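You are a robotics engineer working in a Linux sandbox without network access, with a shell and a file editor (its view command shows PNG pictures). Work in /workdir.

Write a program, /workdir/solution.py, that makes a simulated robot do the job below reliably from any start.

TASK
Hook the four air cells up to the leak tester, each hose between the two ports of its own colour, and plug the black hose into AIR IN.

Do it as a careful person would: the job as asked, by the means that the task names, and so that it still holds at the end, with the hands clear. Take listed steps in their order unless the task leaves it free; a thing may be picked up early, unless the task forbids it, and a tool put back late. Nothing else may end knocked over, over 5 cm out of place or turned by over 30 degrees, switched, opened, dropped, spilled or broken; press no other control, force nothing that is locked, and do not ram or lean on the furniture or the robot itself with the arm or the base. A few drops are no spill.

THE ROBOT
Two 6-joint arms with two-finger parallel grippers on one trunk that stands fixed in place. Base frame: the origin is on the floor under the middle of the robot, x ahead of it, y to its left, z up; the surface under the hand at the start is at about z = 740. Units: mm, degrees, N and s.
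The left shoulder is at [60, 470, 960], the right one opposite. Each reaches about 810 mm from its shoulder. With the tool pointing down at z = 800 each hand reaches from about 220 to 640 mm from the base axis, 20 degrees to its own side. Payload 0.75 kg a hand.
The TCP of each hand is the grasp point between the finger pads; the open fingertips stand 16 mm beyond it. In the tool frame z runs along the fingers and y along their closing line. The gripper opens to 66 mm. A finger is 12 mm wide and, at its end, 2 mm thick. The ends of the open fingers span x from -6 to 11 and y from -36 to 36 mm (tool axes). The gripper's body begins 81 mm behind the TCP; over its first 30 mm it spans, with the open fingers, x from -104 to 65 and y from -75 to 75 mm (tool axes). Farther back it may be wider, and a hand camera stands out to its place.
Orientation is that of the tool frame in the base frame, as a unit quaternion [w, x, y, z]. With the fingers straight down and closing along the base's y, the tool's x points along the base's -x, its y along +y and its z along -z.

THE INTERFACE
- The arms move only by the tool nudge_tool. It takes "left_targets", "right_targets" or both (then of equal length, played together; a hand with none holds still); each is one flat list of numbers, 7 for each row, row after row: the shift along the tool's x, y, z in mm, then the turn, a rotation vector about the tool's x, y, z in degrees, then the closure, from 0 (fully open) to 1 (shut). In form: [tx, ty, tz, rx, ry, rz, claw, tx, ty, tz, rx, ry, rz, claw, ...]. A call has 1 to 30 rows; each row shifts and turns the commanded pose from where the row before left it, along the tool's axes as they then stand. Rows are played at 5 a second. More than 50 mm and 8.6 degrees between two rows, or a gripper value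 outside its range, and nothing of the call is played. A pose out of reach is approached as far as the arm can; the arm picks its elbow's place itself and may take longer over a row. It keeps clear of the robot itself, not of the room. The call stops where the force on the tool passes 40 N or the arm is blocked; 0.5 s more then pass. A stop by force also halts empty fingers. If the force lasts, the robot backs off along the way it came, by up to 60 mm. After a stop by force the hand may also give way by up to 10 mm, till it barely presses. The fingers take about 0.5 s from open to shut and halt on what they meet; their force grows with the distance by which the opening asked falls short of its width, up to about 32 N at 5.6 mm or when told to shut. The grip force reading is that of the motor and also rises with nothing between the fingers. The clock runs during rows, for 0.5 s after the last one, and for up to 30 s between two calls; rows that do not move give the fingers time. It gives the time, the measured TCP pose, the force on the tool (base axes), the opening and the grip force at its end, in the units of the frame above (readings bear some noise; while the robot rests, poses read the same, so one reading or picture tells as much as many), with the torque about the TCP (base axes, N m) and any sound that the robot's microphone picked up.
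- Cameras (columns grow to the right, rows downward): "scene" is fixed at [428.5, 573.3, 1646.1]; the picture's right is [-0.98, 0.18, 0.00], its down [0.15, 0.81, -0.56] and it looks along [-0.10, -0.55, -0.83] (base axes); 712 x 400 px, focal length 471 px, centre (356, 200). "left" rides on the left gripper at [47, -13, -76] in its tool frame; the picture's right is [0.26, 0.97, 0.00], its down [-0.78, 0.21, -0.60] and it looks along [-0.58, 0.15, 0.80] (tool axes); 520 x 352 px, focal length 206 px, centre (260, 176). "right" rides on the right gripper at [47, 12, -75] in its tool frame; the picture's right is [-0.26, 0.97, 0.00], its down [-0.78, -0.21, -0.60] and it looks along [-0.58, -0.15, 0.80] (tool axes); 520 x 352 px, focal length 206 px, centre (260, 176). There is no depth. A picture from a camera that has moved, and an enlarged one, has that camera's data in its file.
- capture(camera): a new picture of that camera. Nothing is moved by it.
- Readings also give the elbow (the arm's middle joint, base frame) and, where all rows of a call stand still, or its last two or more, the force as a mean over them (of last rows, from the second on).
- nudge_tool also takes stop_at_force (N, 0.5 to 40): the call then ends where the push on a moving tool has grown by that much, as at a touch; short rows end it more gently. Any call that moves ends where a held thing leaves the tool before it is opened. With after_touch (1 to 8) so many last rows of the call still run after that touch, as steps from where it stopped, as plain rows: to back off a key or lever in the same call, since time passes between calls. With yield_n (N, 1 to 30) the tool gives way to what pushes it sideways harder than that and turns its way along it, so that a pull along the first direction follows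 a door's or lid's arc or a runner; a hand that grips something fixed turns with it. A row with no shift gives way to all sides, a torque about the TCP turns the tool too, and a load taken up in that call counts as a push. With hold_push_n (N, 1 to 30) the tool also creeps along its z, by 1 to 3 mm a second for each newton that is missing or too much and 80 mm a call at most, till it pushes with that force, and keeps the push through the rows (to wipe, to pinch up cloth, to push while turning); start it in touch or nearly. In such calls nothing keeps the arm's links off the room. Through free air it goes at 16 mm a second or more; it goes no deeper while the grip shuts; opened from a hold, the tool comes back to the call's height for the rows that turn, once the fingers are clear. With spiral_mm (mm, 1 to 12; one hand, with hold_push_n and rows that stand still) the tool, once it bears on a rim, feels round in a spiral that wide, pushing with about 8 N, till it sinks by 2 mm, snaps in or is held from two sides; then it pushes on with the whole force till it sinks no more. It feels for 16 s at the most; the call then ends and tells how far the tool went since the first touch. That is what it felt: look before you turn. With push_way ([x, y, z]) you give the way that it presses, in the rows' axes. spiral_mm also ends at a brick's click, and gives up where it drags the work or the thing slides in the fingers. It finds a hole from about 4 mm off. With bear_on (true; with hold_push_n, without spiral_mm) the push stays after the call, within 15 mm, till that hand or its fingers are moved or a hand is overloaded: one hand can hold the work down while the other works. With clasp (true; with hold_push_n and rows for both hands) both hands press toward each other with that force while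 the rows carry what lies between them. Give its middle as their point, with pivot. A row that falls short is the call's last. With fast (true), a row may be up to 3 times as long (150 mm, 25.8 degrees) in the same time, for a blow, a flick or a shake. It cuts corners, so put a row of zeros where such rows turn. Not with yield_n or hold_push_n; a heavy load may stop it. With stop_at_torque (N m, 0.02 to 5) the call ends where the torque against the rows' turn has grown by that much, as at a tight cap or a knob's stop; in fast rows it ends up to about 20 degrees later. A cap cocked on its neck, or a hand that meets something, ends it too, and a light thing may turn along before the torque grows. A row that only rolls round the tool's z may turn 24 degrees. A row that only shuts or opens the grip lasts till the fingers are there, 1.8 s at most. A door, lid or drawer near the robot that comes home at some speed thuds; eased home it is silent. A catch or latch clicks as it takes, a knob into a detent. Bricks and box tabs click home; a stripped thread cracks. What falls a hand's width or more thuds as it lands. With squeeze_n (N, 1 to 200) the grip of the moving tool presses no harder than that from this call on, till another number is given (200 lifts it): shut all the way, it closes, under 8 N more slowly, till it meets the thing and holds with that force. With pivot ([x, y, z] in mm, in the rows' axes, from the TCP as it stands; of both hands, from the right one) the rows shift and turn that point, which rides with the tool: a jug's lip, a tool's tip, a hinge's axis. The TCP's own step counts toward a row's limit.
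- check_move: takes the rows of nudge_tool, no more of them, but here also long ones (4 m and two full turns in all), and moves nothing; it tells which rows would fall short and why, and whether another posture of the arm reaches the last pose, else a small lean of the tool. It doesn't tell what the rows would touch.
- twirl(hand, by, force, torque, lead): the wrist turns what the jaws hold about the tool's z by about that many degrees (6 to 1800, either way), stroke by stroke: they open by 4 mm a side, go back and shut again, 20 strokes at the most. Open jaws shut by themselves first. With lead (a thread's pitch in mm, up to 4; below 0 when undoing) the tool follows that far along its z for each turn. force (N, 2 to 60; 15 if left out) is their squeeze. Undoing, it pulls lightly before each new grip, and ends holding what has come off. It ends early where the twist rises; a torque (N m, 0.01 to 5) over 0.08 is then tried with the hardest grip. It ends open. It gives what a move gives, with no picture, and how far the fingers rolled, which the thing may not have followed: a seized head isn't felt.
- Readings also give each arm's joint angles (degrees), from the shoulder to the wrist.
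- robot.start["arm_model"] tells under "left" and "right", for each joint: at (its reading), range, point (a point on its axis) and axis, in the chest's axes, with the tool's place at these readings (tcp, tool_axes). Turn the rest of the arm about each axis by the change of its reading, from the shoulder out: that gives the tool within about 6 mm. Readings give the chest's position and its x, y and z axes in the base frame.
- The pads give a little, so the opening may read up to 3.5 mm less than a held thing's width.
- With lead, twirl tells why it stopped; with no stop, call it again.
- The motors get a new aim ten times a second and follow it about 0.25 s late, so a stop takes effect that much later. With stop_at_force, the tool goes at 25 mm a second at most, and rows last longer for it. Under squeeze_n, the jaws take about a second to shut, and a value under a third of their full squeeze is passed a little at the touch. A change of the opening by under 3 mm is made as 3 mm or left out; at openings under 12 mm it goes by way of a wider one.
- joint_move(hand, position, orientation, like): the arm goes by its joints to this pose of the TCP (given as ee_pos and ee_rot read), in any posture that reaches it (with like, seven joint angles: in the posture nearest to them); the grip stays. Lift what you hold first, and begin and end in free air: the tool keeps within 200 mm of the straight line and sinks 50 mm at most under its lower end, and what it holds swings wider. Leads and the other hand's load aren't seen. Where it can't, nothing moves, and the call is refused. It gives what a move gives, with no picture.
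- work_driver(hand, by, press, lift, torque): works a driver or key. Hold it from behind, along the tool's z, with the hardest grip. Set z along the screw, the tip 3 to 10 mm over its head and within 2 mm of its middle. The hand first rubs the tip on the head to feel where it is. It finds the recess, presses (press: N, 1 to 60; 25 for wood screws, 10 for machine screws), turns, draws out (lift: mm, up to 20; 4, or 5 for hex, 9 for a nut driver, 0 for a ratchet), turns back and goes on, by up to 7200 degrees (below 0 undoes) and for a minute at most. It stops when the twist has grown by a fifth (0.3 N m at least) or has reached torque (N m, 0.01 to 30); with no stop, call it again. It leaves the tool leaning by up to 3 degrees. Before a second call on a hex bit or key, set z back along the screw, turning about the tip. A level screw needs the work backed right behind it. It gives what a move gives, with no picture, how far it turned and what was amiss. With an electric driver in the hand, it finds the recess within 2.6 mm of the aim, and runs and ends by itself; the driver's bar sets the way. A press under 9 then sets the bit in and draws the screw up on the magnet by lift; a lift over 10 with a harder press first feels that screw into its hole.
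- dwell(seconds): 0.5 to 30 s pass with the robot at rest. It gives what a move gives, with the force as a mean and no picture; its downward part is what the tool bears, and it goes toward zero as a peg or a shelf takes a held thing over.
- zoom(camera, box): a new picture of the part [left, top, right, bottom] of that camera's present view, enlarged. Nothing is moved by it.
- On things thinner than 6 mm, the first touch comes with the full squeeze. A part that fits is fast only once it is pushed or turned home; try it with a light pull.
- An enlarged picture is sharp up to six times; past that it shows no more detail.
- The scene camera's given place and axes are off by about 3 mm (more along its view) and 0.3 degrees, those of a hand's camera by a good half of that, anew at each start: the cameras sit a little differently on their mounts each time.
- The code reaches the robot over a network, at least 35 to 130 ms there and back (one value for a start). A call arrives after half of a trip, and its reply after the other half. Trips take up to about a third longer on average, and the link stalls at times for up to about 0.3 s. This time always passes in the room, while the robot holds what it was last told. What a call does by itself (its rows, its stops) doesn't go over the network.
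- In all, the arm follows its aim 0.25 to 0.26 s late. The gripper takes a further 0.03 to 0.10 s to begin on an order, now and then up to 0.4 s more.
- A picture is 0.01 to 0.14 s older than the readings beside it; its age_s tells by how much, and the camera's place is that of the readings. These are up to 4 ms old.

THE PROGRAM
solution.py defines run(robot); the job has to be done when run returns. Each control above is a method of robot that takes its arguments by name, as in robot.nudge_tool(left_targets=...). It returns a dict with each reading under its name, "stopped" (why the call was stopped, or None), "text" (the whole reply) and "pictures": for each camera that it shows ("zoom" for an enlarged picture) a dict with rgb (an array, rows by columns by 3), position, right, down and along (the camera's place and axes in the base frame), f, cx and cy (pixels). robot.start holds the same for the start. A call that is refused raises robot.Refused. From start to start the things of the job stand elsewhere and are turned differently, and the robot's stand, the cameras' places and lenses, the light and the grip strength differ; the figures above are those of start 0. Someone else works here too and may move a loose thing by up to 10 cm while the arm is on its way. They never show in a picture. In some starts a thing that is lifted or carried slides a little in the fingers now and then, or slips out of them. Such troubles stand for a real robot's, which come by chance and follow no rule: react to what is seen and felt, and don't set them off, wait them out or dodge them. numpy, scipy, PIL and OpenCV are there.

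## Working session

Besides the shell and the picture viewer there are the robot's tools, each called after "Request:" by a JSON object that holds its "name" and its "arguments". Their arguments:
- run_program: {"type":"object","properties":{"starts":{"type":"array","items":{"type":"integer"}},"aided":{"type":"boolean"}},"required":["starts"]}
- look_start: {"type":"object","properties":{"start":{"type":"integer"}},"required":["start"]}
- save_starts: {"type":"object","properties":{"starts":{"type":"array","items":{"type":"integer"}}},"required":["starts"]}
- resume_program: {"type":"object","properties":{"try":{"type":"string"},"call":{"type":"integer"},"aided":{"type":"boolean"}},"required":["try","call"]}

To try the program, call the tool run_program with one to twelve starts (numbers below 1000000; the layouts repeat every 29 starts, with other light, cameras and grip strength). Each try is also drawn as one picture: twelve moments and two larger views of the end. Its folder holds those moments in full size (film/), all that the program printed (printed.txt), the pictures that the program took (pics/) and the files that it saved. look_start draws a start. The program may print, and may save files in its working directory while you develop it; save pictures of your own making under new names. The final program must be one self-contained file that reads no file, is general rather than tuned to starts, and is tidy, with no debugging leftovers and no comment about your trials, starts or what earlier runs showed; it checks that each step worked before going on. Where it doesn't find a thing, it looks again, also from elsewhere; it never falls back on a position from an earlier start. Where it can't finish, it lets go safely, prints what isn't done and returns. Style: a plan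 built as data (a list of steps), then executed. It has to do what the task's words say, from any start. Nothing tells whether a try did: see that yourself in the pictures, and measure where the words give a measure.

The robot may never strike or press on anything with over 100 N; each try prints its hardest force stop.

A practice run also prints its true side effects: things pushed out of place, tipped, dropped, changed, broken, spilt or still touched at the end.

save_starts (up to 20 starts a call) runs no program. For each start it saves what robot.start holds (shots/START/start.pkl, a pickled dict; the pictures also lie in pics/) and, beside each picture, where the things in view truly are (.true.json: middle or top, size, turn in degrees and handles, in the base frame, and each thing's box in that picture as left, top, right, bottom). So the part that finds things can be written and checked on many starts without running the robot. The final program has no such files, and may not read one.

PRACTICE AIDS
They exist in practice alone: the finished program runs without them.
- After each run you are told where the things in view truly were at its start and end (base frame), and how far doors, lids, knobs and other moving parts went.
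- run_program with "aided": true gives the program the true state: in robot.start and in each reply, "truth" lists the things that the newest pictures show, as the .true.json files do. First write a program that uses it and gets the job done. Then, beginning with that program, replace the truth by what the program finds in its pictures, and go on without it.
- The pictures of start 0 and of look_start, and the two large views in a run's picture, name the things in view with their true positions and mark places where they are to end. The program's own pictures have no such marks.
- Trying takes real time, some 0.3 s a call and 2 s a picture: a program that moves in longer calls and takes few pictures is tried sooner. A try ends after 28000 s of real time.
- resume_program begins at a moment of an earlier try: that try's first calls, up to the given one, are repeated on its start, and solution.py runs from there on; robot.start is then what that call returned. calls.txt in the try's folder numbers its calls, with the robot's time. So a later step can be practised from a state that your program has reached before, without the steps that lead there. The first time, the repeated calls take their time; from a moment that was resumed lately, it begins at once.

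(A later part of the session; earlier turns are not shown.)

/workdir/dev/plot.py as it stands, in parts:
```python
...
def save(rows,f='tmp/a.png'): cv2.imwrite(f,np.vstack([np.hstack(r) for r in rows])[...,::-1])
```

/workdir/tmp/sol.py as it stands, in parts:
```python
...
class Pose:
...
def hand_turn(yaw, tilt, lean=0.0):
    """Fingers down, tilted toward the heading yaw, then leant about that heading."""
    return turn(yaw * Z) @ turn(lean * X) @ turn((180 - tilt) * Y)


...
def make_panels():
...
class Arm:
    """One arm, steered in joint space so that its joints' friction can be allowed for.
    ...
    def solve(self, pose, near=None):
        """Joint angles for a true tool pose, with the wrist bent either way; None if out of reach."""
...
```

```bash
cd /workdir && cat dev/p2_vis.py
```

```text
# ------------------------------------------------------------------ vision

class View:
    """A picture with the pose and lens of its camera."""

    def __init__(self, picture):
        self.rgb = picture["rgb"].astype(np.float32)
        self.linear = (self.rgb / 255) ** 2.2
        self.size = np.array(self.rgb.shape[1::-1])
        self.f = picture["f"]
        self.centre = np.array([picture["cx"], picture["cy"]]) - 0.5
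        axes = np.column_stack([picture["right"], picture["down"], picture["along"]])
        self.pose = Pose(np.array(picture["position"], float), Rotation.from_matrix(axes).as_matrix())
        self.joints = None
        self.tool = None
        self._tints = {}

    def project(self, points):
        local = self.pose.local(points)
        return local[..., :2] / np.maximum(local[..., 2:], 1) * self.f + self.centre

    def rays(self, pixels):
        flat = (np.asarray(pixels, float) - self.centre) / self.f
        return np.concatenate([flat, np.ones_like(flat[..., :1])], -1) @ self.pose.R.T

    def on_level(self, pixels, height):
        rays = self.rays(pixels)
        return self.pose.p + rays * (height - self.pose.p[2]) / np.minimum(rays[..., 2:], -1e-3)

    def scale(self, points):
        """Pixels per mm at these points."""
        return self.f / np.maximum(self.pose.local(points)[..., 2], 1)

    def shows(self, pixels, margin=0):
        return ((pixels >= margin) & (pixels <= self.size - 1 - margin)).all(-1)

    def tint(self, colour):
        """How much each pixel looks like the colour: about 1 on it, 0 off it."""
        if colour not in self._tints:
            r, g, b = cv2.split(cv2.GaussianBlur(self.rgb, (0, 0), 0.8))
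            top = np.maximum(np.maximum(r, g), b) + 12
            if colour == "black":
                bright = cv2.dilate(cv2.blur(top, (9, 9)), np.ones((61, 61), np.uint8))
                tint = np.log(cv2.blur(bright, (31, 31)) / top) / 1.1
                tint *= np.clip(2.5 - 5 * (top - 12 - np.minimum(np.minimum(r, g), b)) / top, 0, 1)
            elif colour == "red":
                tint = (r - np.maximum(g, b)) / top / 0.55
            elif colour == "yellow":
                tint = (np.minimum(r, g) - b) / top / 0.55
            elif colour == "green":
                tint = (g - np.maximum(r, b)) / top / 0.3
            else:
                tint = ((b - r) / top - 0.3) / 0.35 * np.clip(8 * (b - g) / top, 0, 1)
            self._tints[colour] = np.clip(tint, 0, 1).astype(np.float32)
        return self._tints[colour]


def sample(image, pixels):
    pixels = np.asarray(pixels, np.float32)
    flat = pixels.reshape(-1, pixels.shape[-2], 2)
    values = cv2.remap(image, flat, None, cv2.INTER_LINEAR, borderMode=cv2.BORDER_REPLICATE)
    return values.reshape(pixels.shape[:-1] + image.shape[2:])


def find_edges(view, colour, pixels, normals, reach):
    """How far out along each normal the colour ends, and whether it does."""
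    steps = np.arange(-reach - 1, reach + 1.1, 0.5)
    tint = sample(view.tint(colour), pixels[:, None] + normals[:, None] * steps[:, None])
    fall = tint[:, :-4] - tint[:, 4:]
    best = (fall * (1 - 0.4 * (steps[2:-2] / reach) ** 2)).argmax(1)
    offsets = steps[2:-2][best]
    found = fall[np.arange(len(best)), best] > 0.13
    steps = np.arange(-3, 3.1, 0.25)
    across = pixels[:, None] + normals[:, None] * (offsets[:, None] + steps)[..., None]
    light = sample(view.linear, across)
    inner, outer = light[:, :3].mean(1, keepdims=True), light[:, -3:].mean(1, keepdims=True)
    share = ((light - outer) * (inner - outer)).sum(2) / (((inner - outer) ** 2).sum(2) + 1e-7)
    offsets = offsets + steps[0] - 0.125 + 0.25 * np.clip(share, -0.2, 1.2).sum(1)
    return offsets, found & view.shows(across).all(1)


def round_blobs(view, colour):
    """The middles of the elliptic patches of a colour."""
    mask = (view.tint(colour) > 0.6).astype(np.uint8)
    blobs = []
    for outline in cv2.findContours(mask, cv2.RETR_EXTERNAL, cv2.CHAIN_APPROX_NONE)[0]:
        area = cv2.contourArea(outline)
        if area > 25 and len(outline) >= 8:
            middle, (short, long), _ = cv2.fitEllipse(outline)
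            if abs(area / (np.pi * short * long / 4) - 1) < 0.1 and short > 0.3 * long:
                radius = (long + 1) / 2 / view.scale(view.on_level(middle, PORT_HEIGHT))
                if 0.7 < radius / DISC_RADIUS < 1.6:
                    blobs.append(np.array(middle))
    return blobs


def find_panel(view, panel):
    """Looks for the panel's row of four coloured ports; sets its pose and slots."""
    rows = []
    for pixels in itertools.product(*[round_blobs(view, colour) for colour in COLOURS]):
        pixels = np.array(pixels)
        points = view.on_level(pixels, PORT_HEIGHT)
        order = np.argsort(-points[:, 1])
        steps = -np.diff(points[order], axis=0)
        crooked = np.linalg.svd(pixels - pixels.mean(0))[1][1]
        uneven = np.abs(np.linalg.norm(steps, axis=1) / panel.pitch - 1).max()
        if crooked < 2.5 and uneven < 0.22 and angle_between(steps.sum(0), Y) < 30:
            rows.append((crooked + 10 * uneven, points[order], [COLOURS[i] for i in order]))
    if not rows:
        return False
    _, points, names = min(rows, key=lambda row: row[0])
    points = list(points)
    if panel.count > len(names):
        ends = np.array([2 * points[0] - points[1], 2 * points[-1] - points[-2]])
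        patches = ends[:, None] + np.array([7 * Y, -7 * Y, 7 * Z, -7 * Z])
        first = np.diff(np.median(sample(view.rgb, view.project(patches)).sum(2), axis=1))[0] > 0
        names.insert(0 if first else 4, "black")
        points.insert(0 if first else 4, ends[0 if first else 1])
    panel.slots = {name: ((panel.count - 1) / 2 - i) * panel.pitch for i, name in enumerate(names)}
    panel.pose = level_frame(np.mean(points, 0), np.cross(points[0] - points[-1], Z))
    return True


def fit_disc(view, colour, port, slack):
    """Where a port truly is, from the rim of its disc; None if too little of it shows."""
    angles = np.linspace(0, 2 * np.pi, 60, endpoint=False)
    ring = DISC_RADIUS * np.column_stack([0 * angles, np.cos(angles), np.sin(angles)])
    shift = np.zeros(3)
    for reach in (max(3.0, slack * view.scale(port.p)), 3.0, 2.0):
        pixels = view.project(port.apply(ring + shift))
        tangents = np.roll(pixels, -1, 0) - np.roll(pixels, 1, 0)
        normals = unit(tangents[:, ::-1] * [1, -1] + 1e-9)
        normals *= np.sign(((pixels - pixels.mean(0)) * normals).sum())
        offsets, found = find_edges(view, colour, pixels, normals, reach)
        if found.sum() < 24:
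            return None
        edges = pixels + normals * offsets[:, None]

        def misfit(s):
            gaps = ((view.project(port.apply(ring + s)) - edges) * normals).sum(1)
            return np.r_[gaps[found], s[0] * 0.8]

        fit = least_squares(misfit, shift, loss="cauchy", f_scale=reach / 6)
        shift = fit.x
    agree = np.abs(fit.fun[:-1]) < 0.7
    if agree.sum() < 30 or np.linalg.svd(normals[found][agree])[1][1] < 2.8:
        return None
    return Pose(port.apply(shift), port.R)


PLUG_VERTICES = np.array([(s, r * np.cos(a), r * np.sin(a)) for s, r in PLUG_PROFILE
                          for a in np.radians(np.arange(0, 360, 30))])
PLUG_PARTS = (np.arange(0, 36), np.arange(24, 48), np.arange(48, 96))   # body, boot, nipple


def plug_outline(view, plug):
    """Points on the outline of a plug's body and boot (plug frame), with their normals."""
    pixels = view.project(plug.apply(PLUG_VERTICES)).astype(np.float32)
    hulls = [part[cv2.convexHull(pixels[part], returnPoints=False)[:, 0]] for part in PLUG_PARTS]
    hose = cv2.convexHull(view.project(plug.apply(np.vstack([
        PLUG_VERTICES[48:60] + (PLUG_TAIL - PLUG_FACE) * X,
        PLUG_VERTICES[36:48] - 12 * X]))).astype(np.float32))
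    spacing = max(1.5, 0.7 * view.scale(plug.p))
    points, normals = [], []
    for hull in hulls[:2]:
        covers = [pixels[other] for other in hulls if other is not hull] + [hose]
        for i, j in zip(hull, np.roll(hull, -1)):
            edge = pixels[j] - pixels[i]
            count = int(np.linalg.norm(edge) / spacing + 0.5)
            normal = unit(edge[::-1] * [1, -1] + 1e-9)
            normal *= np.sign(normal @ (pixels[i] - pixels[hull].mean(0)))
            for t in (np.arange(count) + 0.5) / max(count, 1):
                probe = tuple(map(float, pixels[i] + t * edge + 2 * normal))
                if all(cv2.pointPolygonTest(cover, probe, False) < 0 for cover in covers):
                    points.append(PLUG_VERTICES[i] * (1 - t) + PLUG_VERTICES[j] * t)
                    normals.append(normal)
    return np.array(points).reshape(-1, 3), np.array(normals).reshape(-1, 2)


def fit_plug(view, colour, plug, prior, reaches, hidden=None):
    """Fits the plug's outline to the picture. Gives its pose and the share of it that agrees.

    prior(pose) lists how far a pose is from what is expected, in standard deviations;
    reaches are the search widths in mm; hidden(points) marks points that cannot be seen.
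    """
    agreement = 0.0
    scale = view.scale(plug.p)
    for reach in reaches:
        points, normals = plug_outline(view, plug)
        if hidden is not None:
            keep = ~hidden(plug.apply(points))
            points, normals = points[keep], normals[keep]
        if len(points) < 12:
            return plug, 0.0
        pixels = view.project(plug.apply(points))
        offsets, found = find_edges(view, colour, pixels, normals, max(2.0, reach * scale))
        if found.sum() < 10:
            return plug, 0.0
        edges = pixels + normals * offsets[:, None]
        noise = max(0.4, 0.06 * scale, 0.25 * reach * scale)

        def gaps(pose):
            return ((view.project(pose.apply(points)) - edges) * normals).sum(1)[found]

        def misfit(six):
            pose = plug.varied(six)
            softened = gaps(pose) / noise
            return np.r_[0.6 * np.sign(softened) * np.sqrt(np.log1p(softened ** 2)), prior(pose), six[3] / 12]

        plug = plug.varied(least_squares(misfit, np.zeros(6), x_scale=[1, 1, 1, 5, 3, 3], max_nfev=12).x)
        agreement = (np.abs(gaps(plug)) < max(0.8, 0.25 * scale)).sum() / len(points)
    return plug, agreement


def lying_prior(height_sd, pitch_sd):
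    return lambda pose: [(pose.p[2] - BENCH - PLUG_RADIUS) / height_sd, np.degrees(pose.R[2, 0]) / pitch_sd]


def plug_likeness(view, colour, middles, axes):
    """For each middle and axis: how well the colour forms a plug with a hose behind it."""
    sights = unit(middles - view.pose.p)
    sides = unit(np.cross(axes, sights))
    slant = np.abs((axes * sights).sum(1))
    bulge = (PLUG_RADIUS * slant / np.sqrt(1.02 - slant ** 2))[:, None]

    def look(spots, stretch=0):
        along, across = np.array(spots, float).T
        points = (middles[:, None] + (along + stretch * bulge)[..., None] * axes[:, None]
                  + across[:, None] * sides[:, None])
        return sample(view.tint(colour), view.project(points))

    body = look([(s, t) for s in (-11, -6, 0, 6, 11) for t in (-5.5, 0, 5.5)] + [(-16, 0), (-21, 0)]).mean(1)
    flanks = look([(s, t) for s in (-12, -4, 4, 12) for t in (-11.5, 11.5)]).mean(1)
    ahead = look([(16, -6), (16, 6), (21, -7), (21, 7), (31, 0), (36, 0), (36, -4), (36, 4)], 1).mean(1)
    neck = look([(-21, -8), (-21, 8)], -0.7).mean(1)
    hose = np.mean([look([(s, t * (s + 18) / 12) for t in range(-4, 5)]).max(1) for s in (-30, -37, -44)], 0)
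    return body - 0.6 * flanks - 0.4 * ahead - 0.2 * neck + 0.25 * (hose - 1)


def find_plugs(view, colour, allowed, height_sd):
    """The plugs of a colour that lie on the bench where allowed(points) holds, the likeliest first."""
    rows, columns = np.indices(view.rgb.shape[:2])
    points = view.on_level(np.dstack([columns, rows]), BENCH + PLUG_RADIUS)
    mask = cv2.morphologyEx((view.tint(colour) > 0.5).astype(np.uint8), cv2.MORPH_CLOSE, np.ones((3, 3), np.uint8))
    thickness = cv2.distanceTransform(mask, cv2.DIST_L2, 5) / view.scale(points)
    spots = points[thickness > 3.8]
    spots = spots[np.argsort(-thickness[thickness > 3.8])]
    spots = spots[allowed(spots)]
    shifts = np.array([(x, y, 0) for x in np.arange(-9, 10, 1.5) for y in np.arange(-9, 10, 1.5)])
    axes = np.array([heading(yaw) for yaw in range(0, 360, 10)])
    plugs = []
    for _ in range(8):
        if len(spots) == 0:
            break
        middles, ways = np.repeat(spots[0] + shifts, len(axes), 0), np.tile(axes, (len(shifts), 1))
        likeness = plug_likeness(view, colour, middles, ways)
        best = likeness.argmax()
        spots = spots[np.linalg.norm(spots - spots[0], axis=1) > 12]
        if likeness[best] > 0.3:
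            plug, agreement = fit_plug(view, colour, level_frame(middles[best], ways[best]),
                                       lying_prior(height_sd, 6), (3, 2, 1, 0.6))
            plugs.append((likeness[best] + agreement, plug))
    kept = []
    for merit, plug in sorted(plugs, key=lambda entry: -entry[0]):
        if merit > 0.95 and all(np.linalg.norm(plug.p - other.p) > 15 for _, other in kept):
            kept.append((merit, plug))
    return [plug for _, plug in kept]
```

```bash
cd /workdir && cat dev/p3_arm.py dev/dbg.py dev/build.py tmp/fake.py tmp/m.py
```

```text
# -------------------------------------------------------------------- arms

class Arm:
    """One arm, steered in joint space so that its joints' friction can be allowed for.

    Joint angles are as the motors read them; offsets turns them into true ones.
    """
    JOINTS = [0, 1, 3, 4, 5, 6]

    def __init__(self, robot, side):
        self.robot, self.side = robot, side
        self.sign = 1 if side == "left" else -1
        model = robot.start["arm_model"][side]
        chest = Pose(np.array(robot.start["chest position"]), np.array(robot.start["chest axes"]).T)
        self.zero = np.array(model["at"])[self.JOINTS]
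        self.limits = np.array(model["range"])[self.JOINTS].T
        self.pivots = chest.apply(np.array(model["point"])[self.JOINTS])
        self.axes = unit(np.array(model["axis"])[self.JOINTS] @ chest.R.T)
        self.home = chest @ Pose(np.array(model["tcp"]), Rotation.from_matrix(np.array(model["tool_axes"]).T).as_matrix())
        self.mount = self.home.inverse() @ View(robot.start["pictures"][side]).pose
        self.offsets = np.zeros(6)
        self.mount_error = np.zeros(6)
        # How far each joint stays behind its aim when it has moved down (first row) or up.
        self.lags = np.array([[-0.22, -1.1, -0.5, -0.4, -0.35, -0.25], [0.16, 0.7, 0.45, 0.2, 0.3, 0.35]])
        self.q, self.aim = self.zero.copy(), self.zero.copy()
        self.claw = 0.0
        self.reply = robot.start

    def chain(self, q):
        """The tool's pose and Jacobian at these joint angles."""
        link = Pose(np.zeros(3), np.eye(3))
        pivots, axes = [], []
        for pivot, axis, angle in zip(self.pivots, self.axes, q - self.zero):
            pivots.append(link.apply(pivot))
            axes.append(link.R @ axis)
            joint = turn(axis * angle)
            link = link @ Pose(pivot - joint @ pivot, joint)
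        tool = link @ self.home
        return tool, np.vstack([np.radians(np.cross(axes, tool.p - np.array(pivots))).T, np.array(axes).T])

    def tool(self, q=None):
        return self.chain((self.q if q is None else q) + self.offsets)[0]

    def camera(self, q=None):
        return self.tool(q) @ self.mount.varied(self.mount_error)

    def converge(self, pose, q, point=np.zeros(3), weights=np.eye(3) * 3):
        """Joint angles near q that bring a point of the tool, and its turn, to where they are in pose."""
        q = q.copy()
        for _ in range(40):
            tool, jacobian = self.chain(q)
            moves = jacobian[:3] + np.radians(np.cross(jacobian[3:].T, tool.R @ point)).T
            rows = np.vstack([moves, weights @ jacobian[3:]])
            error = np.r_[pose.apply(point) - tool.apply(point), weights @ turn_vector(pose.R @ tool.R.T)]
            step = np.linalg.solve(rows.T @ rows + 0.003 * np.eye(6), rows.T @ error)
            q += step * min(1, 20 / (np.abs(step).max() + 1e-9))
            if np.abs(step).max() < 0.005:
                break
        return q

    def solve(self, pose, near=None):
        """Joint angles for a true tool pose, with the wrist bent either way; None if out of reach."""
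        near = self.q if near is None else near
        q = self.converge(pose, near + self.offsets)
        tool = self.chain(q)[0]
        if np.linalg.norm(tool.p - pose.p) > 0.5 or np.linalg.norm(turn_vector(tool.R @ pose.R.T)) > 0.5:
            return None
        options = [(option - self.offsets + 180) % 360 - 180 for option in (q, self.flipped(pose, q))]
        options = [o for o in options if (o > self.limits[0] + 4).all() and (o < self.limits[1] - 4).all()]
        return min(options, key=lambda o: np.abs(o - near).max(), default=None)

    def flipped(self, pose, q):
        return self.converge(pose, q * [1, 1, 1, 1, -1, 1] + [0, 0, 0, 180, 0, 180])

    def take(self, reply):
        self.reply = reply
        w, x, y, z = reply[self.side + "_ee_rot"]
        read = Pose(np.array(reply[self.side + "_ee_pos"]), Rotation.from_quat([x, y, z, w]).as_matrix())
        self.q = self.converge(read, np.array(reply[self.side + "_joint angles"])[self.JOINTS])

    @property
    def gap(self):
        return self.reply[self.side + "_finger_gap"]

    def send(self, aims):
        """Plays one row for each of these aims. Gives what was heard."""
        heard = ""
        for first in range(0, len(aims), 30):
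            rows = []
            before = self.chain(self.aim)[0]
            for aim in aims[first:first + 30]:
                after = self.chain(aim)[0]
                step = before.inverse() @ after
                rows += [*step.p, *turn_vector(step.R), self.claw]
                before, self.aim = after, aim
            self.take(self.robot.nudge_tool(**{self.side + "_targets": [float(v) for v in rows]}))
            trace("send", self.side, len(rows) // 7, self.aim, self.q, self.reply)  #DBG
            heard += self.reply["text"]
            if self.reply["stopped"]:
                self.aim = self.q.copy()
                raise Setback("the %s arm stopped: %s" % (self.side, self.reply["stopped"]))
        return heard

    def spread(self, start, goal, stride):
        """Aims from start to goal in rows that move the tool by about a stride at most."""
        speeds = np.array([self.chain(start + (goal - start) * t)[1] @ (goal - start) for t in np.linspace(0, 1, 7)])
        count = int(np.ceil(max(np.linalg.norm(speeds[:, :3], axis=1).max() / stride, 1e-6,
                                np.linalg.norm(speeds[:, 3:], axis=1).max() / 7, np.abs(goal - start).max() / 14)))
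        return [start + (goal - start) * (i + 1) / count for i in range(count)]

    def move(self, *stops, stride=35.0, rest=0):
        """Moves through these joint angles, leading each joint by its lag."""
        aims, place = [], self.q
        for stop in stops:
            way = stop - place
            middle = self.lags.mean(0)
            lead = middle + (np.where(way > 0, self.lags[1], self.lags[0]) - middle) * np.clip(np.abs(way) / 0.04, 0, 1)
            for aim in self.spread(place, stop, stride):
                aims += self.spread(aims[-1] if aims else self.aim, aim + lead, 45)
            place, before = stop, place
        heard = self.send(aims + aims[-1:] * rest)
        moved = np.sign(way) * (self.q - before) > 0.05
        for joint in np.flatnonzero(moved):
            row = int(way[joint] > 0)
            self.lags[row, joint] += 0.35 * np.clip(self.aim[joint] - self.q[joint] - self.lags[row, joint], -0.5, 0.5)
        return heard

    def grip(self, gap, rows=1):
        self.claw = float(np.clip(1 - gap / FULL_GAP, 0, 1))
        self.send([self.aim] * rows)

    def look(self, points=None, most=6.0):
        """A picture of the hand camera with its true pose, enlarged round these points if given."""
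        if points is None:
            picture = self.robot.capture(camera=self.side)["pictures"][self.side]
        else:
            lens = View(self.robot.start["pictures"][self.side])
            lens.pose = self.camera()
            picture = enlarged(self.robot, self.side, lens, points, most)
        view = View(picture)
        view.joints = self.converge(view.pose @ self.mount.inverse(), self.q)
        self.q = view.joints
        view.pose, view.tool = self.camera(), self.tool()
        return view


def enlarged(robot, camera, lens, points, most=6.0):
    """The picture of a camera, enlarged as far as it still shows these points."""
    pixels = np.clip(lens.project(points), 0, lens.size)
    span = np.clip((np.ptp(pixels, axis=0) / lens.size).max(), 1 / most, 1) * lens.size
    corner = np.clip((pixels.min(0) + pixels.max(0) - span) / 2, 0, lens.size - span)
    return robot.zoom(camera=camera, box=[int(round(v)) for v in (*corner, *(corner + span))])["pictures"]["zoom"]


def calibrate(arms, panels, sightings):
    """Fits joint offsets, camera mounts and panel poses to the ports seen.

    A sighting is (arm, view, panel, colour, pixel).
    """
    spreads = np.r_[0.4, 0.5, 0.5, 3, 3, 4, 1.5, 1.5, 2.5, 0.2, 0.2, 0.2]
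    guess = np.r_[np.concatenate([np.r_[arm.offsets, arm.mount_error] for arm in arms]),
                  np.concatenate([np.r_[panel.pose.p, yaw_of(panel.pose.R[:, 0])] for panel in panels])]

    def misfit(values):
        for arm, part in zip(arms, values[:12 * len(arms)].reshape(-1, 12)):
            arm.offsets, arm.mount_error = part[:6].copy(), part[6:].copy()
        for panel, part in zip(panels, values[12 * len(arms):].reshape(-1, 4)):
            panel.pose = Pose(part[:3].copy(), turn(part[3] * Z))
        for view, arm in {view: arm for arm, view, *_ in sightings}.items():
            view.pose = arm.camera(view.joints)
        gaps = np.concatenate([view.project(panel.port(colour).p) - pixel
                               for _, view, panel, colour, pixel in sightings]) / 0.25
        return np.r_[np.sign(gaps) * np.sqrt(8 * (np.sqrt(1 + gaps ** 2 / 4) - 1)),
                     values[:12 * len(arms)] / np.tile(spreads, len(arms)),
                     [(panel.pose.p[2] - PORT_HEIGHT) / 0.5 for panel in panels]]

    fit = least_squares(misfit, guess, max_nfev=40)
    misfit(fit.x)
    return np.median(np.abs(fit.fun[:2 * len(sightings)])) * 0.25


import pickle, time
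TRACE = []
np.set_printoptions(suppress=True, linewidth=200, precision=2)
def trace(*a):
    TRACE.append(tuple(x.copy() if isinstance(x, np.ndarray) else ({k: v for k, v in x.items() if k != 'pictures'} if isinstance(x, dict) else x) for x in a))
LOGF = []
def dbg(*a):
    if not LOGF: LOGF.append(open('dbg.txt', 'w'))
    print(*[('%.2f' % x if isinstance(x, (float, np.floating)) else x) for x in a], file=LOGF[0], flush=True)
NPIC = [0]
def keep(tag, view, colour=None, plugs=(), marks=(), **more):
    NPIC[0] += 1
    im = view.rgb.astype(np.uint8).copy()
    for plug in plugs:
        if plug is None: continue
        pts, _ = plug_outline(view, plug)
        for p in view.project(plug.apply(np.vstack([pts, PLUG_TIP * X]))): cv2.circle(im, tuple(int(round(np.clip(a, -9e3, 9e3))) for a in p), 1, (255, 0, 255), -1)
    for m in marks: cv2.circle(im, tuple(int(round(np.clip(a, -9e3, 9e3))) for a in view.project(m)), 1, (0, 255, 255), -1)
    cv2.imwrite('v%03d_%s.jpg' % (NPIC[0], tag), im[..., ::-1])
    pk = lambda q: None if q is None else (q.p, q.R)
    TRACE.append(('view', NPIC[0], tag, dict(rgb=view.rgb.astype(np.uint8), f=view.f, centre=view.centre, pose=pk(view.pose), tool=pk(view.tool), joints=view.joints, colour=colour, plugs=[pk(q) for q in plugs], **{k: pk(v) if isinstance(v, Pose) else v for k, v in more.items()})))
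    dbg('  pic', NPIC[0], tag)
def dump():
    pickle.dump(TRACE, open('trace.pkl', 'wb'))
import sys,re
final='final' in sys.argv
job=[a for a in sys.argv[1:] if a.endswith('.py')] or ['p4_job.py']
parts=['p1_geo.py','p2_vis.py','p3_arm.py']+job
s=''.join(open('/workdir/dev/'+p).read() for p in parts)
if final: s=''.join(l for l in s.splitlines(True) if not l.rstrip().endswith('#DBG'))
else: s+=open('/workdir/dev/dbg.py').read()
compile(s,'solution.py','exec'); open('/workdir/solution.py','w').write(s); open('/workdir/tmp/sol.py','w').write(s)
import pickle,sys,json,numpy as np,runpy
class R:
    def __init__(s,i):
        s.start=pickle.load(open(f'/workdir/shots/{i}/start.pkl','rb')); s.start['truth']=json.load(open(f'/workdir/shots/{i}/pics/000_scene.true.json'))['things']; s.n=0
    def nudge_tool(s,**k):
        for h in('left','right'):
            if h+'_targets' in k:
                a=np.array(k[h+'_targets']).reshape(-1,7); assert np.linalg.norm(a[:,:3],axis=1).max()<50 and np.linalg.norm(a[:,3:6],axis=1).max()<8.6 and len(a)<=30; s.n+=len(a)
        return s.start
    def capture(s,**k): return s.start
    zoom=capture
for i in (0,8,14,6):
    r=R(i); runpy.run_path('/workdir/solution.py')['run'](r); print(r.n)
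import sys, numpy as np, cv2
from PIL import Image
# usage: m.py out cols scale files...
out,cols,sc=sys.argv[1],int(sys.argv[2]),float(sys.argv[3]); fs=sys.argv[4:]
ims=[]
for f in fs:
    a=np.array(Image.open(f).convert('RGB'))
    a=cv2.resize(a,(int(520*sc),int(352*sc)),interpolation=cv2.INTER_AREA if sc<1 else cv2.INTER_CUBIC) if a.shape[1]==520 else cv2.resize(a,(int(520*sc),int(520*sc*a.shape[0]/a.shape[1])),interpolation=cv2.INTER_AREA)
    c=np.zeros((int(352*sc),int(520*sc),3),np.uint8); h=min(c.shape[0],a.shape[0]); c[:h]=a[:h]
    cv2.putText(c,f.split('/')[-1][:-4],(3,12),0,.42,(255,0,255),1); ims.append(c)
while len(ims)%cols: ims.append(ims[0]*0)
Image.fromarray(np.vstack([np.hstack(ims[i:i+cols]) for i in range(0,len(ims),cols)])).save(out)
```

View /workdir/start0/pics/000_scene.png

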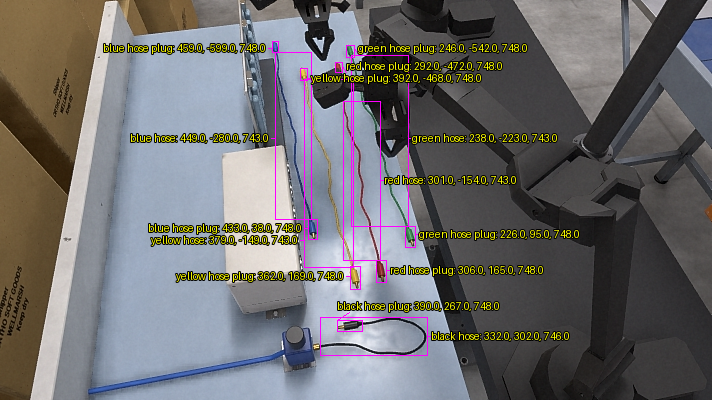

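```bash
cd /workdir && cat tmp/t1.py; ls runs/007_start0 runs/007_start0/pics | head -90; cat dev/exp4.py | head -80; python3 -c "
import pickle
s=pickle.load(open('shots/0/start.pkl','rb'))
for h in ('left','right'): print(s['arm_model'][h])
"
```

```text
from sol import *
import json,time
# scene-camera plug detection on the saved starts, upsampled as a stand-in for a zoom; panel finding on the survey pictures
for st_ in (0,8,14):
    st,LOG=pickle.load(open(f'/workdir/runs/007_start{st_}/log.pkl','rb'))
    for k,t,c,r in LOG:
        if k=='pic' and t=='survey':
            for P in make_panels():
                if find_panel(View(r['pictures'][c]),P): print(st_,c,P.name,P.pose.p,P.slots)
        if k=='pic' and t=='plug':
            v=View(list(r['pictures'].values())[0]); t0=time.time()
            print([(col,p.p,round(yaw_of(p.R[:,0]))) for col in COLOURS+('black',) for p in find_plugs(v,col,lambda P:(P[:,0]>200)&(P[:,0]<600)&(np.abs(P[:,1])<500),4)],round(time.time()-t0,1))
runs/007_start0:
calls.txt
film
film.png
log.pkl
pics
printed.txt
solution.py

runs/007_start0/pics:
000_left.json
000_left.png
000_right.json
000_right.png
000_scene.json
000_scene.png
002_scene.json
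002_scene.png
004_left.json
004_left.png
005_right.json
005_right.png
008_left.json
008_left.png
009_right.json
009_right.png
011_left.json
011_left.png
012_right.json
012_right.png
014_left.json
014_left.png
015_right.json
015_right.png
018_left.json
018_left.png
019_right.json
019_right.png
021_left.json
021_left.png
022_right.json
022_right.png
024_left.json
024_left.png
025_right.json
025_right.png
028_left.json
028_left.png
029_right.json
029_right.png
031_left.json
031_left.png
032_right.json
032_right.png
034_left.json
034_left.png
035_right.json
035_right.png
038_left.json
038_left.png
039_right.json
039_right.png
041_left.json
041_left.png
042_right.json
042_right.png
045_left.json
045_left.png
046_right.json
046_right.png
048_left.json
048_left.png
049_right.json
049_right.png
051_left.json
051_left.png
052_right.json
052_right.png
055_left.json
055_left.png
056_right.json
056_right.png
058_left.json
058_left.png
059_right.json
059_right.png
061_left.json
061_left.png
062_right.json
062_right.png
def run(robot):
    LOG=[]; h='left'; ch=Chain(robot.start,h); o=robot.start['pictures']['scene']['position']
    def quat(R): x=Rot.from_matrix(R).as_quat(); return [float(x[3]),*map(float,x[:3])]
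    def show(r): print({k:v for k,v in r.items() if k not in('pictures','truth','text') and not k.startswith(('right','chest'))}); print(r['text'][-300:])
    show(robot.joint_move(hand='right',position=[110,-300,1100],orientation=quat(toolR(60,0))))
    p=np.array([400,-20,1000.]); d=(p-o)/np.linalg.norm(p-o)
    z=np.cross([1,0,0],d); z/=np.linalg.norm(z); z*=-np.sign(z[2])
    z=np.array([1,0,0.])-d*d[0]; z/=np.linalg.norm(z); p=np.array([520,120,1050.])
    for x in (d,np.cross(z,d)):
        R=np.column_stack([x,np.cross(z,x),z])
        try: r=robot.joint_move(hand=h,position=list(map(float,p)),orientation=quat(R)); show(r)
        except robot.Refused as e: print('refused',e); continue
        for claw in (0,.77):
            r=robot.nudge_tool(left_targets=[0,0,0,0,0,0,claw])
            s=robot.start['pictures']['scene']; X=p-z*110-o; u=s['f']*(X@s['right'])/(X@s['along'])+s['cx']; w=s['f']*(X@s['down'])/(X@s['along'])+s['cy']
            LOG.append((r,robot.zoom(camera='scene',box=[int(u-107),int(w-60),int(u+107),int(w+60)])))
    r=robot.check_move(left_targets=[0,0,-10,0,0,0,0]); print(r['text'],r.keys())
    r=robot.check_move(left_targets=[0,0,900,0,0,0,0]); print(r['text'],r.keys())
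    pickle.dump((robot.start,LOG),open('log.pkl','wb'))
{'at': [61.54, 23.8, 0.0, 59.78, -0.09, 97.19, 61.42], 'range': [[-175.0, 175.0], [-104.0, 70.0], [0.0, 0.0], [2.0, 178.0], [-175.0, 175.0], [-105.0, 126.0], [-175.0, 175.0]], 'point': [[60.0, 470.0, -48.0], [60.0, 470.0, 0.0], [60.0, 470.0, 0.0], [143.7, 315.6, 250.4], [238.4, 140.9, 272.8], [285.7, 53.6, 283.9], [285.2, 54.9, 179.2]], 'axis': [[0.0, 0.0, -1.0], [0.8791, 0.4765, 0.0], [0.0, 0.0, 0.0], [0.8791, 0.4765, 0.0], [-0.4736, 0.8737, -0.1117], [0.8791, 0.4767, 0.0015], [0.0051, -0.0126, 0.9999]], 'slides': [False, False, False, False, False, False, False], 'tcp': [284.8, 56.1, 84.2], 'tool_axes': [[-1.0, 0.0011, 0.0044], [0.0012, 0.9999, 0.0126], [-0.0043, 0.0126, -0.9999]]}
{'at': [41.05, 9.12, 0.0, 81.09, 0.06, 90.26, 40.83], 'range': [[-175.0, 175.0], [-104.0, 70.0], [0.0, 0.0], [2.0, 178.0], [-175.0, 175.0], [-105.0, 126.0], [-175.0, 175.0]], 'point': [[60.0, -470.0, -48.1], [60.0, -470.0, 0.0], [60.0, -470.0, 0.0], [140.2, -400.2, 286.8], [291.0, -268.8, 286.0], [366.4, -203.1, 285.7], [365.7, -203.6, 180.9]], 'axis': [[0.0, 0.0, 1.0], [-0.6568, 0.7541, 0.0], [0.0, 0.0, 0.0], [-0.6568, 0.7541, 0.0], [0.7541, 0.6568, -0.0037], [-0.6568, 0.7541, 0.0011], [-0.0069, -0.0046, -1.0]], 'slides': [False, False, False, False, False, False, False], 'tcp': [365.1, -204.1, 85.9], 'tool_axes': [[-1.0, -0.003, 0.0062], [-0.0031, 1.0, -0.0045], [-0.0061, -0.0046, -1.0]]}
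```

```bash
cd /workdir && cat > tmp/v1.py <<'E'
import pickle,numpy as np
from PIL import Image
st,LOG=pickle.load(open('/workdir/runs/007_start0/log.pkl','rb'))
out=[]
for k,t,c,r in LOG:
    if k=='pic': print(t,c,end='; ')
i=0
for k,t,c,r in LOG:
    if k=='pic' and t=='survey': Image.fromarray(r['pictures'][c]['rgb']).save(f'/workdir/tmp/sv_{c}.png')
st,LOG=pickle.load(open('/workdir/runs/005_start0/log.pkl','rb'))
print()
for e in LOG:
    if e[0]=='pic' and e[1]=='g':
        for n,p in e[3]['pictures'].items():
            i+=1; Image.fromarray(p['rgb']).save(f'/workdir/tmp/g_{i}.png'); print(i,n)
E
python3 tmp/v1.py; python3 tmp/m.py tmp/a.png 3 1 tmp/sv_left.png tmp/sv_right.png tmp/g_*.png
```

```text
park scene; survey left; survey right; view left; view right; view left; view right; view left; view right; view left; view right; view left; view right; view left; view right; view left; view right; view left; view right; view left; view right; view left; view right; view left; view right; view left; view right; view left; view right; view left; view right; view left; view right; view left; view right; view left; view right; view left; view right; view left; view right; view left; view right; view left; view right; view left; view right; plug left; plug left; plug left; plug left; plug left; plug left; 
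1 left
2 left
3 left
4 zoom
5 left
6 zoom
7 zoom
8 left
9 zoom
10 zoom
11 left
12 zoom
13 zoom
```

View /workdir/tmp/a.png

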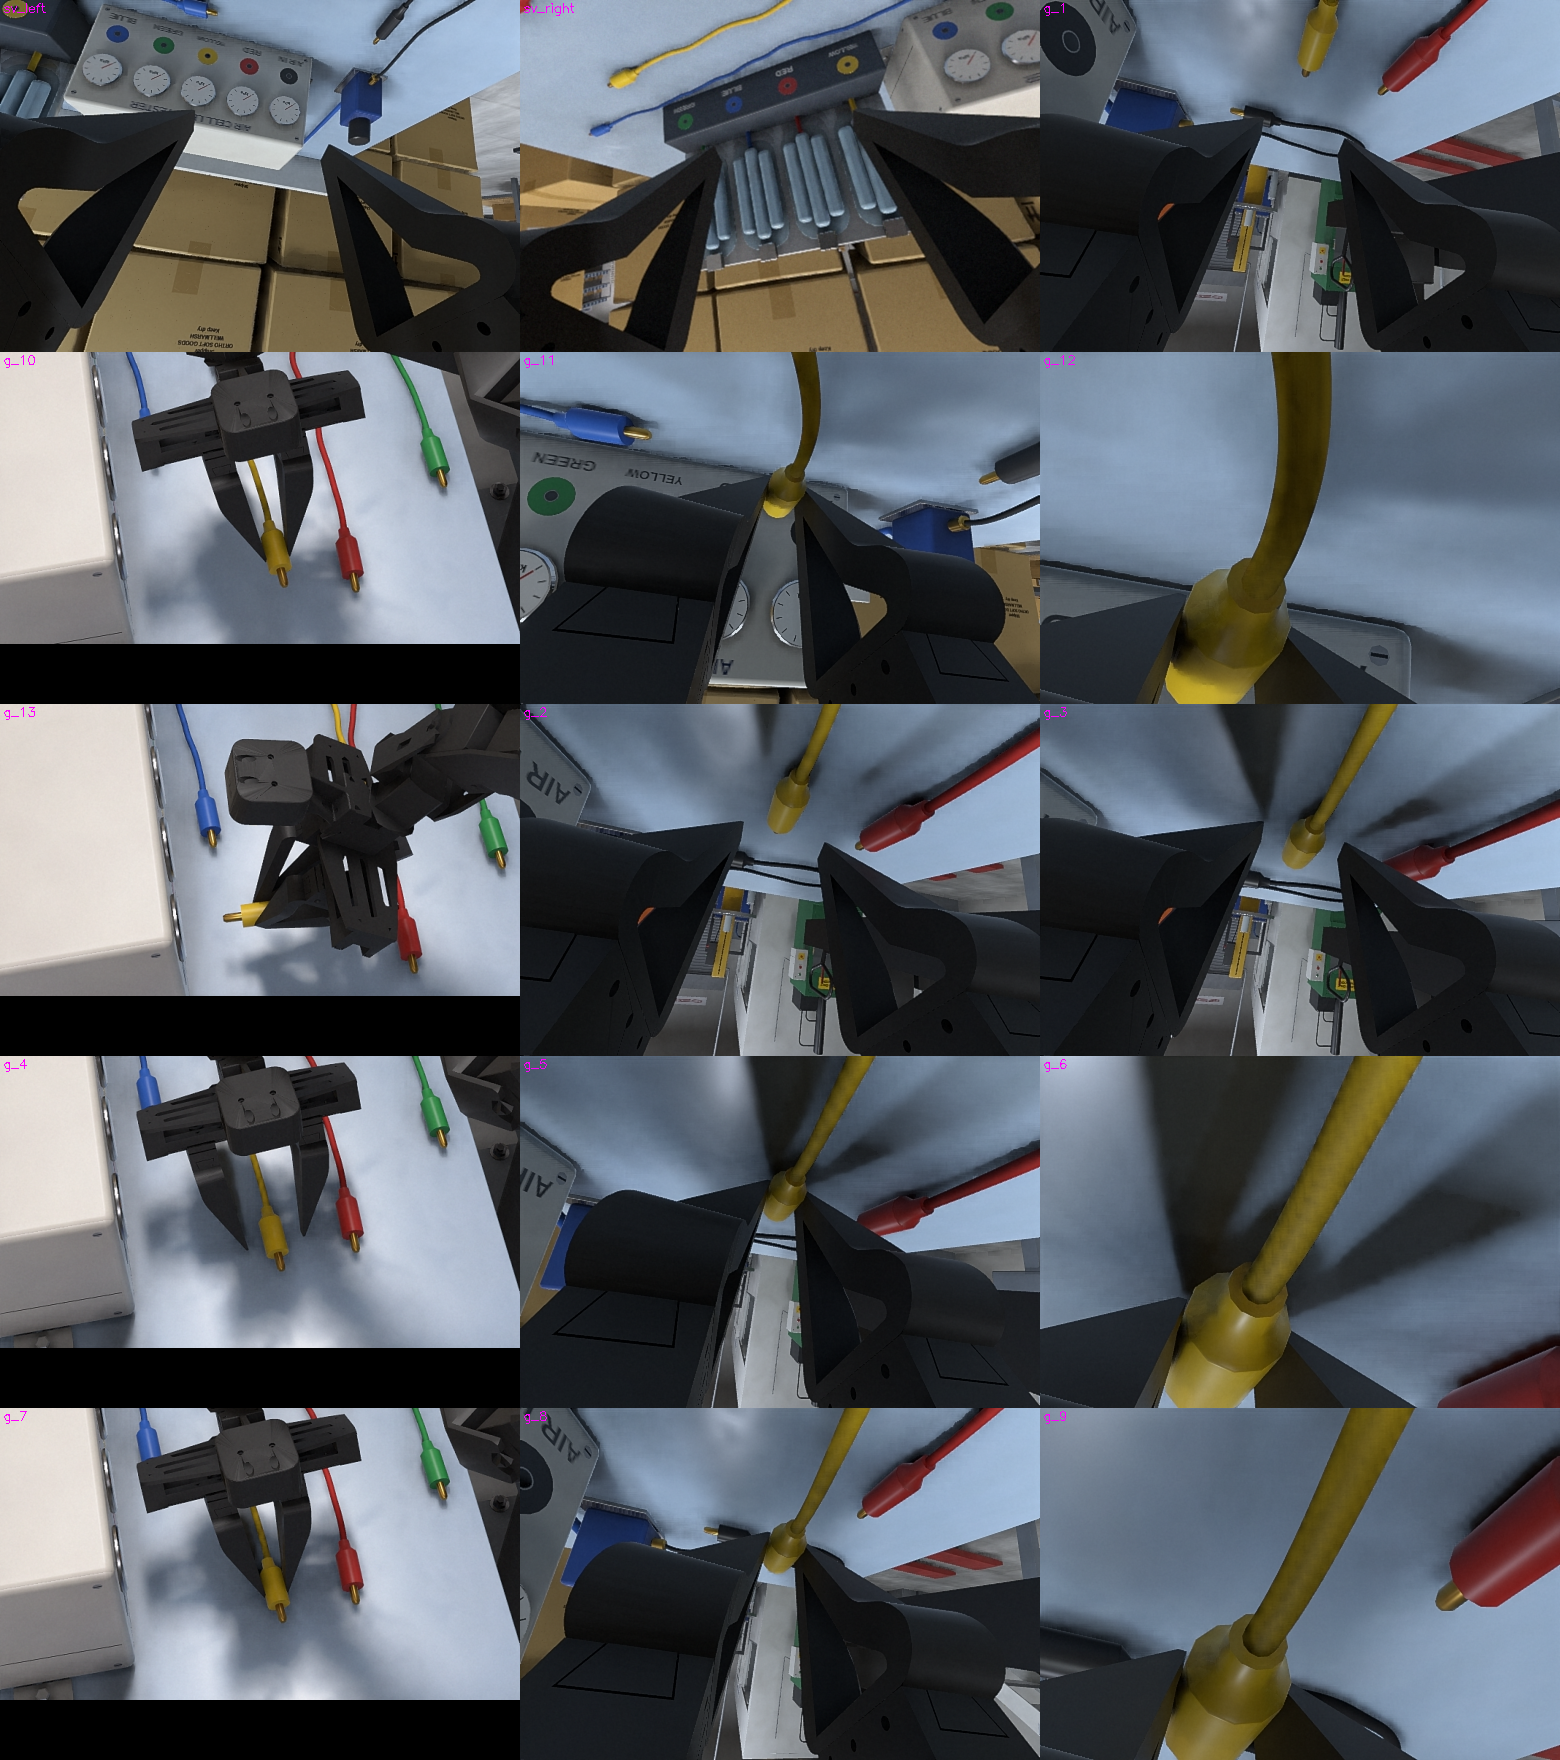

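```bash
cd /workdir && python3 dev/build.py empty.py && cat > tmp/t2.py <<'E'
from sol import *
import json
class Rb:
    def __init__(s,i): s.start=pickle.load(open(f'/workdir/shots/{i}/start.pkl','rb'))
r=Rb(0); arms={h:Arm(r,h) for h in ('left','right')}
def can(a,pose):
    for seed in ([50,20,70,0,90,50],[50,20,70,0,90,140],[50,20,70,0,90,-40],[30,30,60,50,60,30]):
        q=a.solve(pose,np.array(seed,float))
        if q is not None and q[2]>18: return q
for x,y in ((466,56),(560,149),(560,56),(466,149)):
    t,k=make_panels(); t.pose=Pose(np.array([x,y,780.]),np.eye(3)); k.pose=Pose(np.array([x,y-352,780.]),np.eye(3))
    for P,ys in ((t,[116,58,0,-58,-116]),(k,[126,42,-42,-126])):
        for h,a in arms.items():
            print(x,y,P.name,h,[''.join('%d'%(tl//10) if can(a,Pose(P.pose.p+[-15,s,5],hand_turn(0,tl))) is not None else '-' for tl in (20,30,40,50)) for s in ys])
print('grasp map: heading +90; L/R at tilt 40, l/r at tilt 25')
for hd in (90,-90):
  for y in (range(320,-80,-40) if hd>0 else range(-280,-700,-40)):
    print('%4d'%y,' '.join(''.join((c if can(arms[h],Pose(np.array([x,y,756.]),hand_turn(hd,tl))) is not None else '.') for h,c,tl in (('left','L',40),('left','l',25),('left','v',0),('right','R',40),('right','r',25),('right','v',0))) for x in range(220,540,50)))
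for i in range(29):
    T=json.load(open(f'/workdir/shots/{i}/pics/000_scene.true.json'))['things']
    print(i,[(t['name'][0:3],*[int(v) for v in t.get('middle',t.get('top'))[:2]]) for t in T if 'plug' in t['name']])
E
cd tmp && python3 t2.py
```

```text
466 56 tester left ['2345', '2345', '2345', '2345', '----']
466 56 tester right ['----', '----', '----', '2345', '2345']
466 56 rack left ['----', '----', '----', '----']
466 56 rack right ['2345', '2345', '2345', '2345']
560 149 tester left ['2345', '2345', '2345', '2345', '-345']
560 149 tester right ['----', '----', '----', '----', '----']
560 149 rack left ['----', '----', '----', '----']
560 149 rack right ['2345', '2345', '2345', '2345']
560 56 tester left ['2345', '2345', '2345', '----', '----']
560 56 tester right ['----', '----', '----', '---5', '2345']
560 56 rack left ['----', '----', '----', '----']
560 56 rack right ['2345', '2345', '2345', '2345']
466 149 tester left ['2345', '2345', '2345', '2345', '2345']
466 149 tester right ['----', '----', '----', '----', '-345']
466 149 rack left ['----', '----', '----', '----']
466 149 rack right ['2345', '2345', '2345', '2345']
grasp map: heading +90; L/R at tilt 40, l/r at tilt 25
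 320 Llv... Llv... Llv... Llv... Llv... Llv... Llv...
 280 Llv... Llv... Llv... Llv... Llv... Llv... Llv...
 240 Llv... Llv... Llv... Llv... Llv... Llv... .lv...
 200 LlvR.. Llv... Llv... Llv... Llv... Llv... .lv...
 160 LlvRr. LlvR.. LlvR.. Llv... Llv... .lv... ..v...
 120 LlvRr. LlvRr. LlvRr. LlvR.. .lv... ..v... ..v...
  80 LlvRrv LlvRrv .lvRr. .lvRr. ..vR.. ..v... ......
  40 .lvRrv .lvRrv .lvRrv ..vRr. ..vRr. ...R.. ......
   0 .lvRrv ..vRrv ..vRrv ..vRrv ...Rr. ...Rr. ...R..
 -40 ..vRrv ..vRrv ..vRrv ...Rrv ...Rrv ...Rr. ...Rr.
-280 ...Rrv ...Rrv ...Rrv ...Rrv ...Rrv ...Rrv ...Rrv
-320 ...Rrv ...Rrv ...Rrv ...Rrv ...Rrv ...Rrv ...Rrv
-360 ...Rrv ...Rrv ...Rrv ...Rrv ...Rrv ...Rrv ...Rrv
-400 ...Rrv ...Rrv ...Rrv ...Rrv ...Rrv ...Rrv ...Rrv
-440 ...Rrv ...Rrv ...Rrv ...Rrv ...Rrv ...Rrv ...Rrv
-480 ...Rrv ...Rrv ...Rrv ...Rrv ...Rrv ...Rrv ...Rrv
-520 ...Rrv ...Rrv ...Rrv ...Rrv ...Rrv ...Rrv ...Rrv
-560 ...Rrv ...Rrv ...Rrv ...Rrv ...Rrv ...Rrv ...Rrv
-600 ...Rrv ...Rrv ...Rrv ...Rrv ...Rrv ...Rrv ...Rrv
-640 ...Rrv ...Rrv ...Rrv ...Rrv ...Rrv ...Rrv ...Rrv
-680 ...Rrv ...Rrv ...Rrv ...Rrv ...Rrv ...Rrv ...RrvTraceback (most recent call last):
  File "/workdir/tmp/t2.py", line 21, in <module>
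    print(i,[(t['name'][0:3],*[int(v) for v in t.get('middle',t.get('top'))[:2]]) for t in T if 'plug' in t['name']])
                                               ~~~~~~~~~~~~~~~~~~~~~~~~~~~~^^^^
TypeError: 'NoneType' object is not subscriptable
```

```bash
cd /workdir && python3 - <<'E'
import json
T=json.load(open('/workdir/shots/0/pics/000_scene.true.json'))['things']
print(T[0]); print(T[1])
for i in range(29):
    T=json.load(open(f'/workdir/shots/{i}/pics/000_scene.true.json'))['things']
    P=[(t['name'][0:3],*[int(v) for v in [v for k,v in t.items() if k in('centre','center','middle','position')][0][:2]]) for t in T if 'plug' in t['name']]
    print(i,' '.join('%s%d,%d'%p for p in sorted(P,key=lambda p:(p[0]!='bla',p[2]<-200,-p[1]))))
E
```

```text
{'name': 'green hose', 'centre': [238.0, -223.0, 743.0], 'corners': [[245.0, -519.0, 748.0], [245.0, -519.0, 748.0], [227.0, 73.0, 748.0], [227.0, 73.0, 748.0]], 'top_z': 748.0, 'box': [351, 55, 408, 226]}
{'name': 'green hose plug', 'centre': [226.0, 95.0, 748.0], 'size': [16.0, 16.0, 49.0], 'yaw': 5.0, 'tilt': 90, 'foot_top_z': [740.0, 756.0], 'box': [405, 226, 415, 247]}
0 bla390,267 blu433,38 yel362,169 red306,165 gre226,95 blu459,-599 yel392,-468 red292,-472 gre246,-542
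1 bla478,269 blu533,118 yel455,200 gre433,237 red264,186 yel530,-426 blu448,-505 red378,-376 gre357,-380
2 bla415,264 gre425,15 yel357,143 blu311,168 red277,209 yel423,-489 gre309,-604 red286,-427 blu212,-433
3 bla483,298 gre531,95 yel505,204 blu432,158 red333,231 yel521,-427 gre441,-531 red403,-401 blu371,-476
4 bla370,237 yel449,106 blu343,137 gre319,63 red256,143 yel450,-531 blu335,-500 gre288,-573 red276,-494
5 bla399,306 yel419,184 gre367,93 blu315,191 red265,168 yel427,-453 gre332,-543 blu328,-446 red289,-469
6 bla447,207 yel397,124 red342,140 blu342,-2 gre311,-29 blu487,-612 yel449,-498 gre426,-655 red345,-491
7 bla439,211 blu478,56 yel457,140 red307,193 gre290,61 blu469,-581 yel417,-496 red327,-444 gre310,-576
8 bla476,307 yel461,248 blu392,156 red302,299 gre280,220 blu458,-472 yel406,-387 red352,-336 gre296,-417
9 bla431,271 yel480,153 blu406,121 red342,207 gre313,107 yel500,-484 blu406,-516 gre357,-513 red336,-427
10 bla383,287 red418,112 yel401,195 blu323,109 gre253,205 blu427,-520 red387,-521 yel371,-438 gre234,-431
11 bla431,265 blu501,114 gre415,90 yel350,226 red287,258 blu471,-523 yel425,-400 gre322,-536 red312,-376
12 bla528,304 yel525,218 blu463,183 red403,282 gre360,259 yel504,-419 blu415,-452 red395,-355 gre360,-378
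13 bla385,243 yel380,158 blu319,150 gre263,174 red251,261 yel392,-479 blu349,-487 gre237,-463 red230,-375
14 bla522,305 blu529,234 yel493,219 gre466,153 red339,284 yel478,-415 blu450,-378 gre413,-482 red390,-351
15 bla498,299 gre545,105 blu527,73 yel468,171 red334,290 yel545,-457 blu501,-544 red392,-340 gre371,-481
16 bla479,288 yel484,212 blu387,203 red326,103 gre306,140 red457,-520 yel406,-415 blu397,-426 gre331,-496
17 bla459,240 blu541,139 yel501,155 red394,144 gre335,216 yel503,-483 blu443,-475 red367,-493 gre358,-421
18 bla424,271 yel454,174 red352,145 blu309,192 gre290,95 yel453,-463 blu379,-441 gre365,-533 red316,-484
19 bla398,241 blu439,45 yel434,120 gre314,66 red283,157 blu462,-589 yel391,-516 gre317,-571 red290,-480
20 bla413,380 yel381,279 blu333,218 red301,307 gre230,313 yel434,-356 blu368,-418 red302,-330 gre256,-323
21 bla428,349 yel397,237 blu328,272 red279,284 gre241,125 blu425,-356 yel376,-358 gre311,-499 red296,-350
22 bla462,342 yel443,221 blu388,173 red328,294 gre307,184 blu491,-450 yel436,-403 red343,-343 gre309,-453
23 bla468,345 yel530,280 blu432,273 red387,154 gre339,289 yel512,-357 red509,-471 blu445,-355 gre335,-348
24 bla392,307 gre451,63 red416,150 yel351,234 blu298,219 blu426,-369 yel389,-393 gre328,-561 red287,-444
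25 bla414,326 yel397,270 blu341,196 red296,271 gre238,290 yel417,-366 blu318,-440 red267,-365 gre234,-347
26 bla478,204 yel511,154 gre466,2 blu445,109 red387,98 blu554,-506 yel502,-483 gre403,-620 red390,-539
27 bla418,305 yel481,161 blu374,162 red366,249 gre310,204 yel514,-474 blu370,-475 red341,-388 gre304,-433
28 bla443,257 red472,123 yel390,242 blu360,171 gre297,161 red451,-513 yel443,-393 blu376,-465 gre290,-476
```

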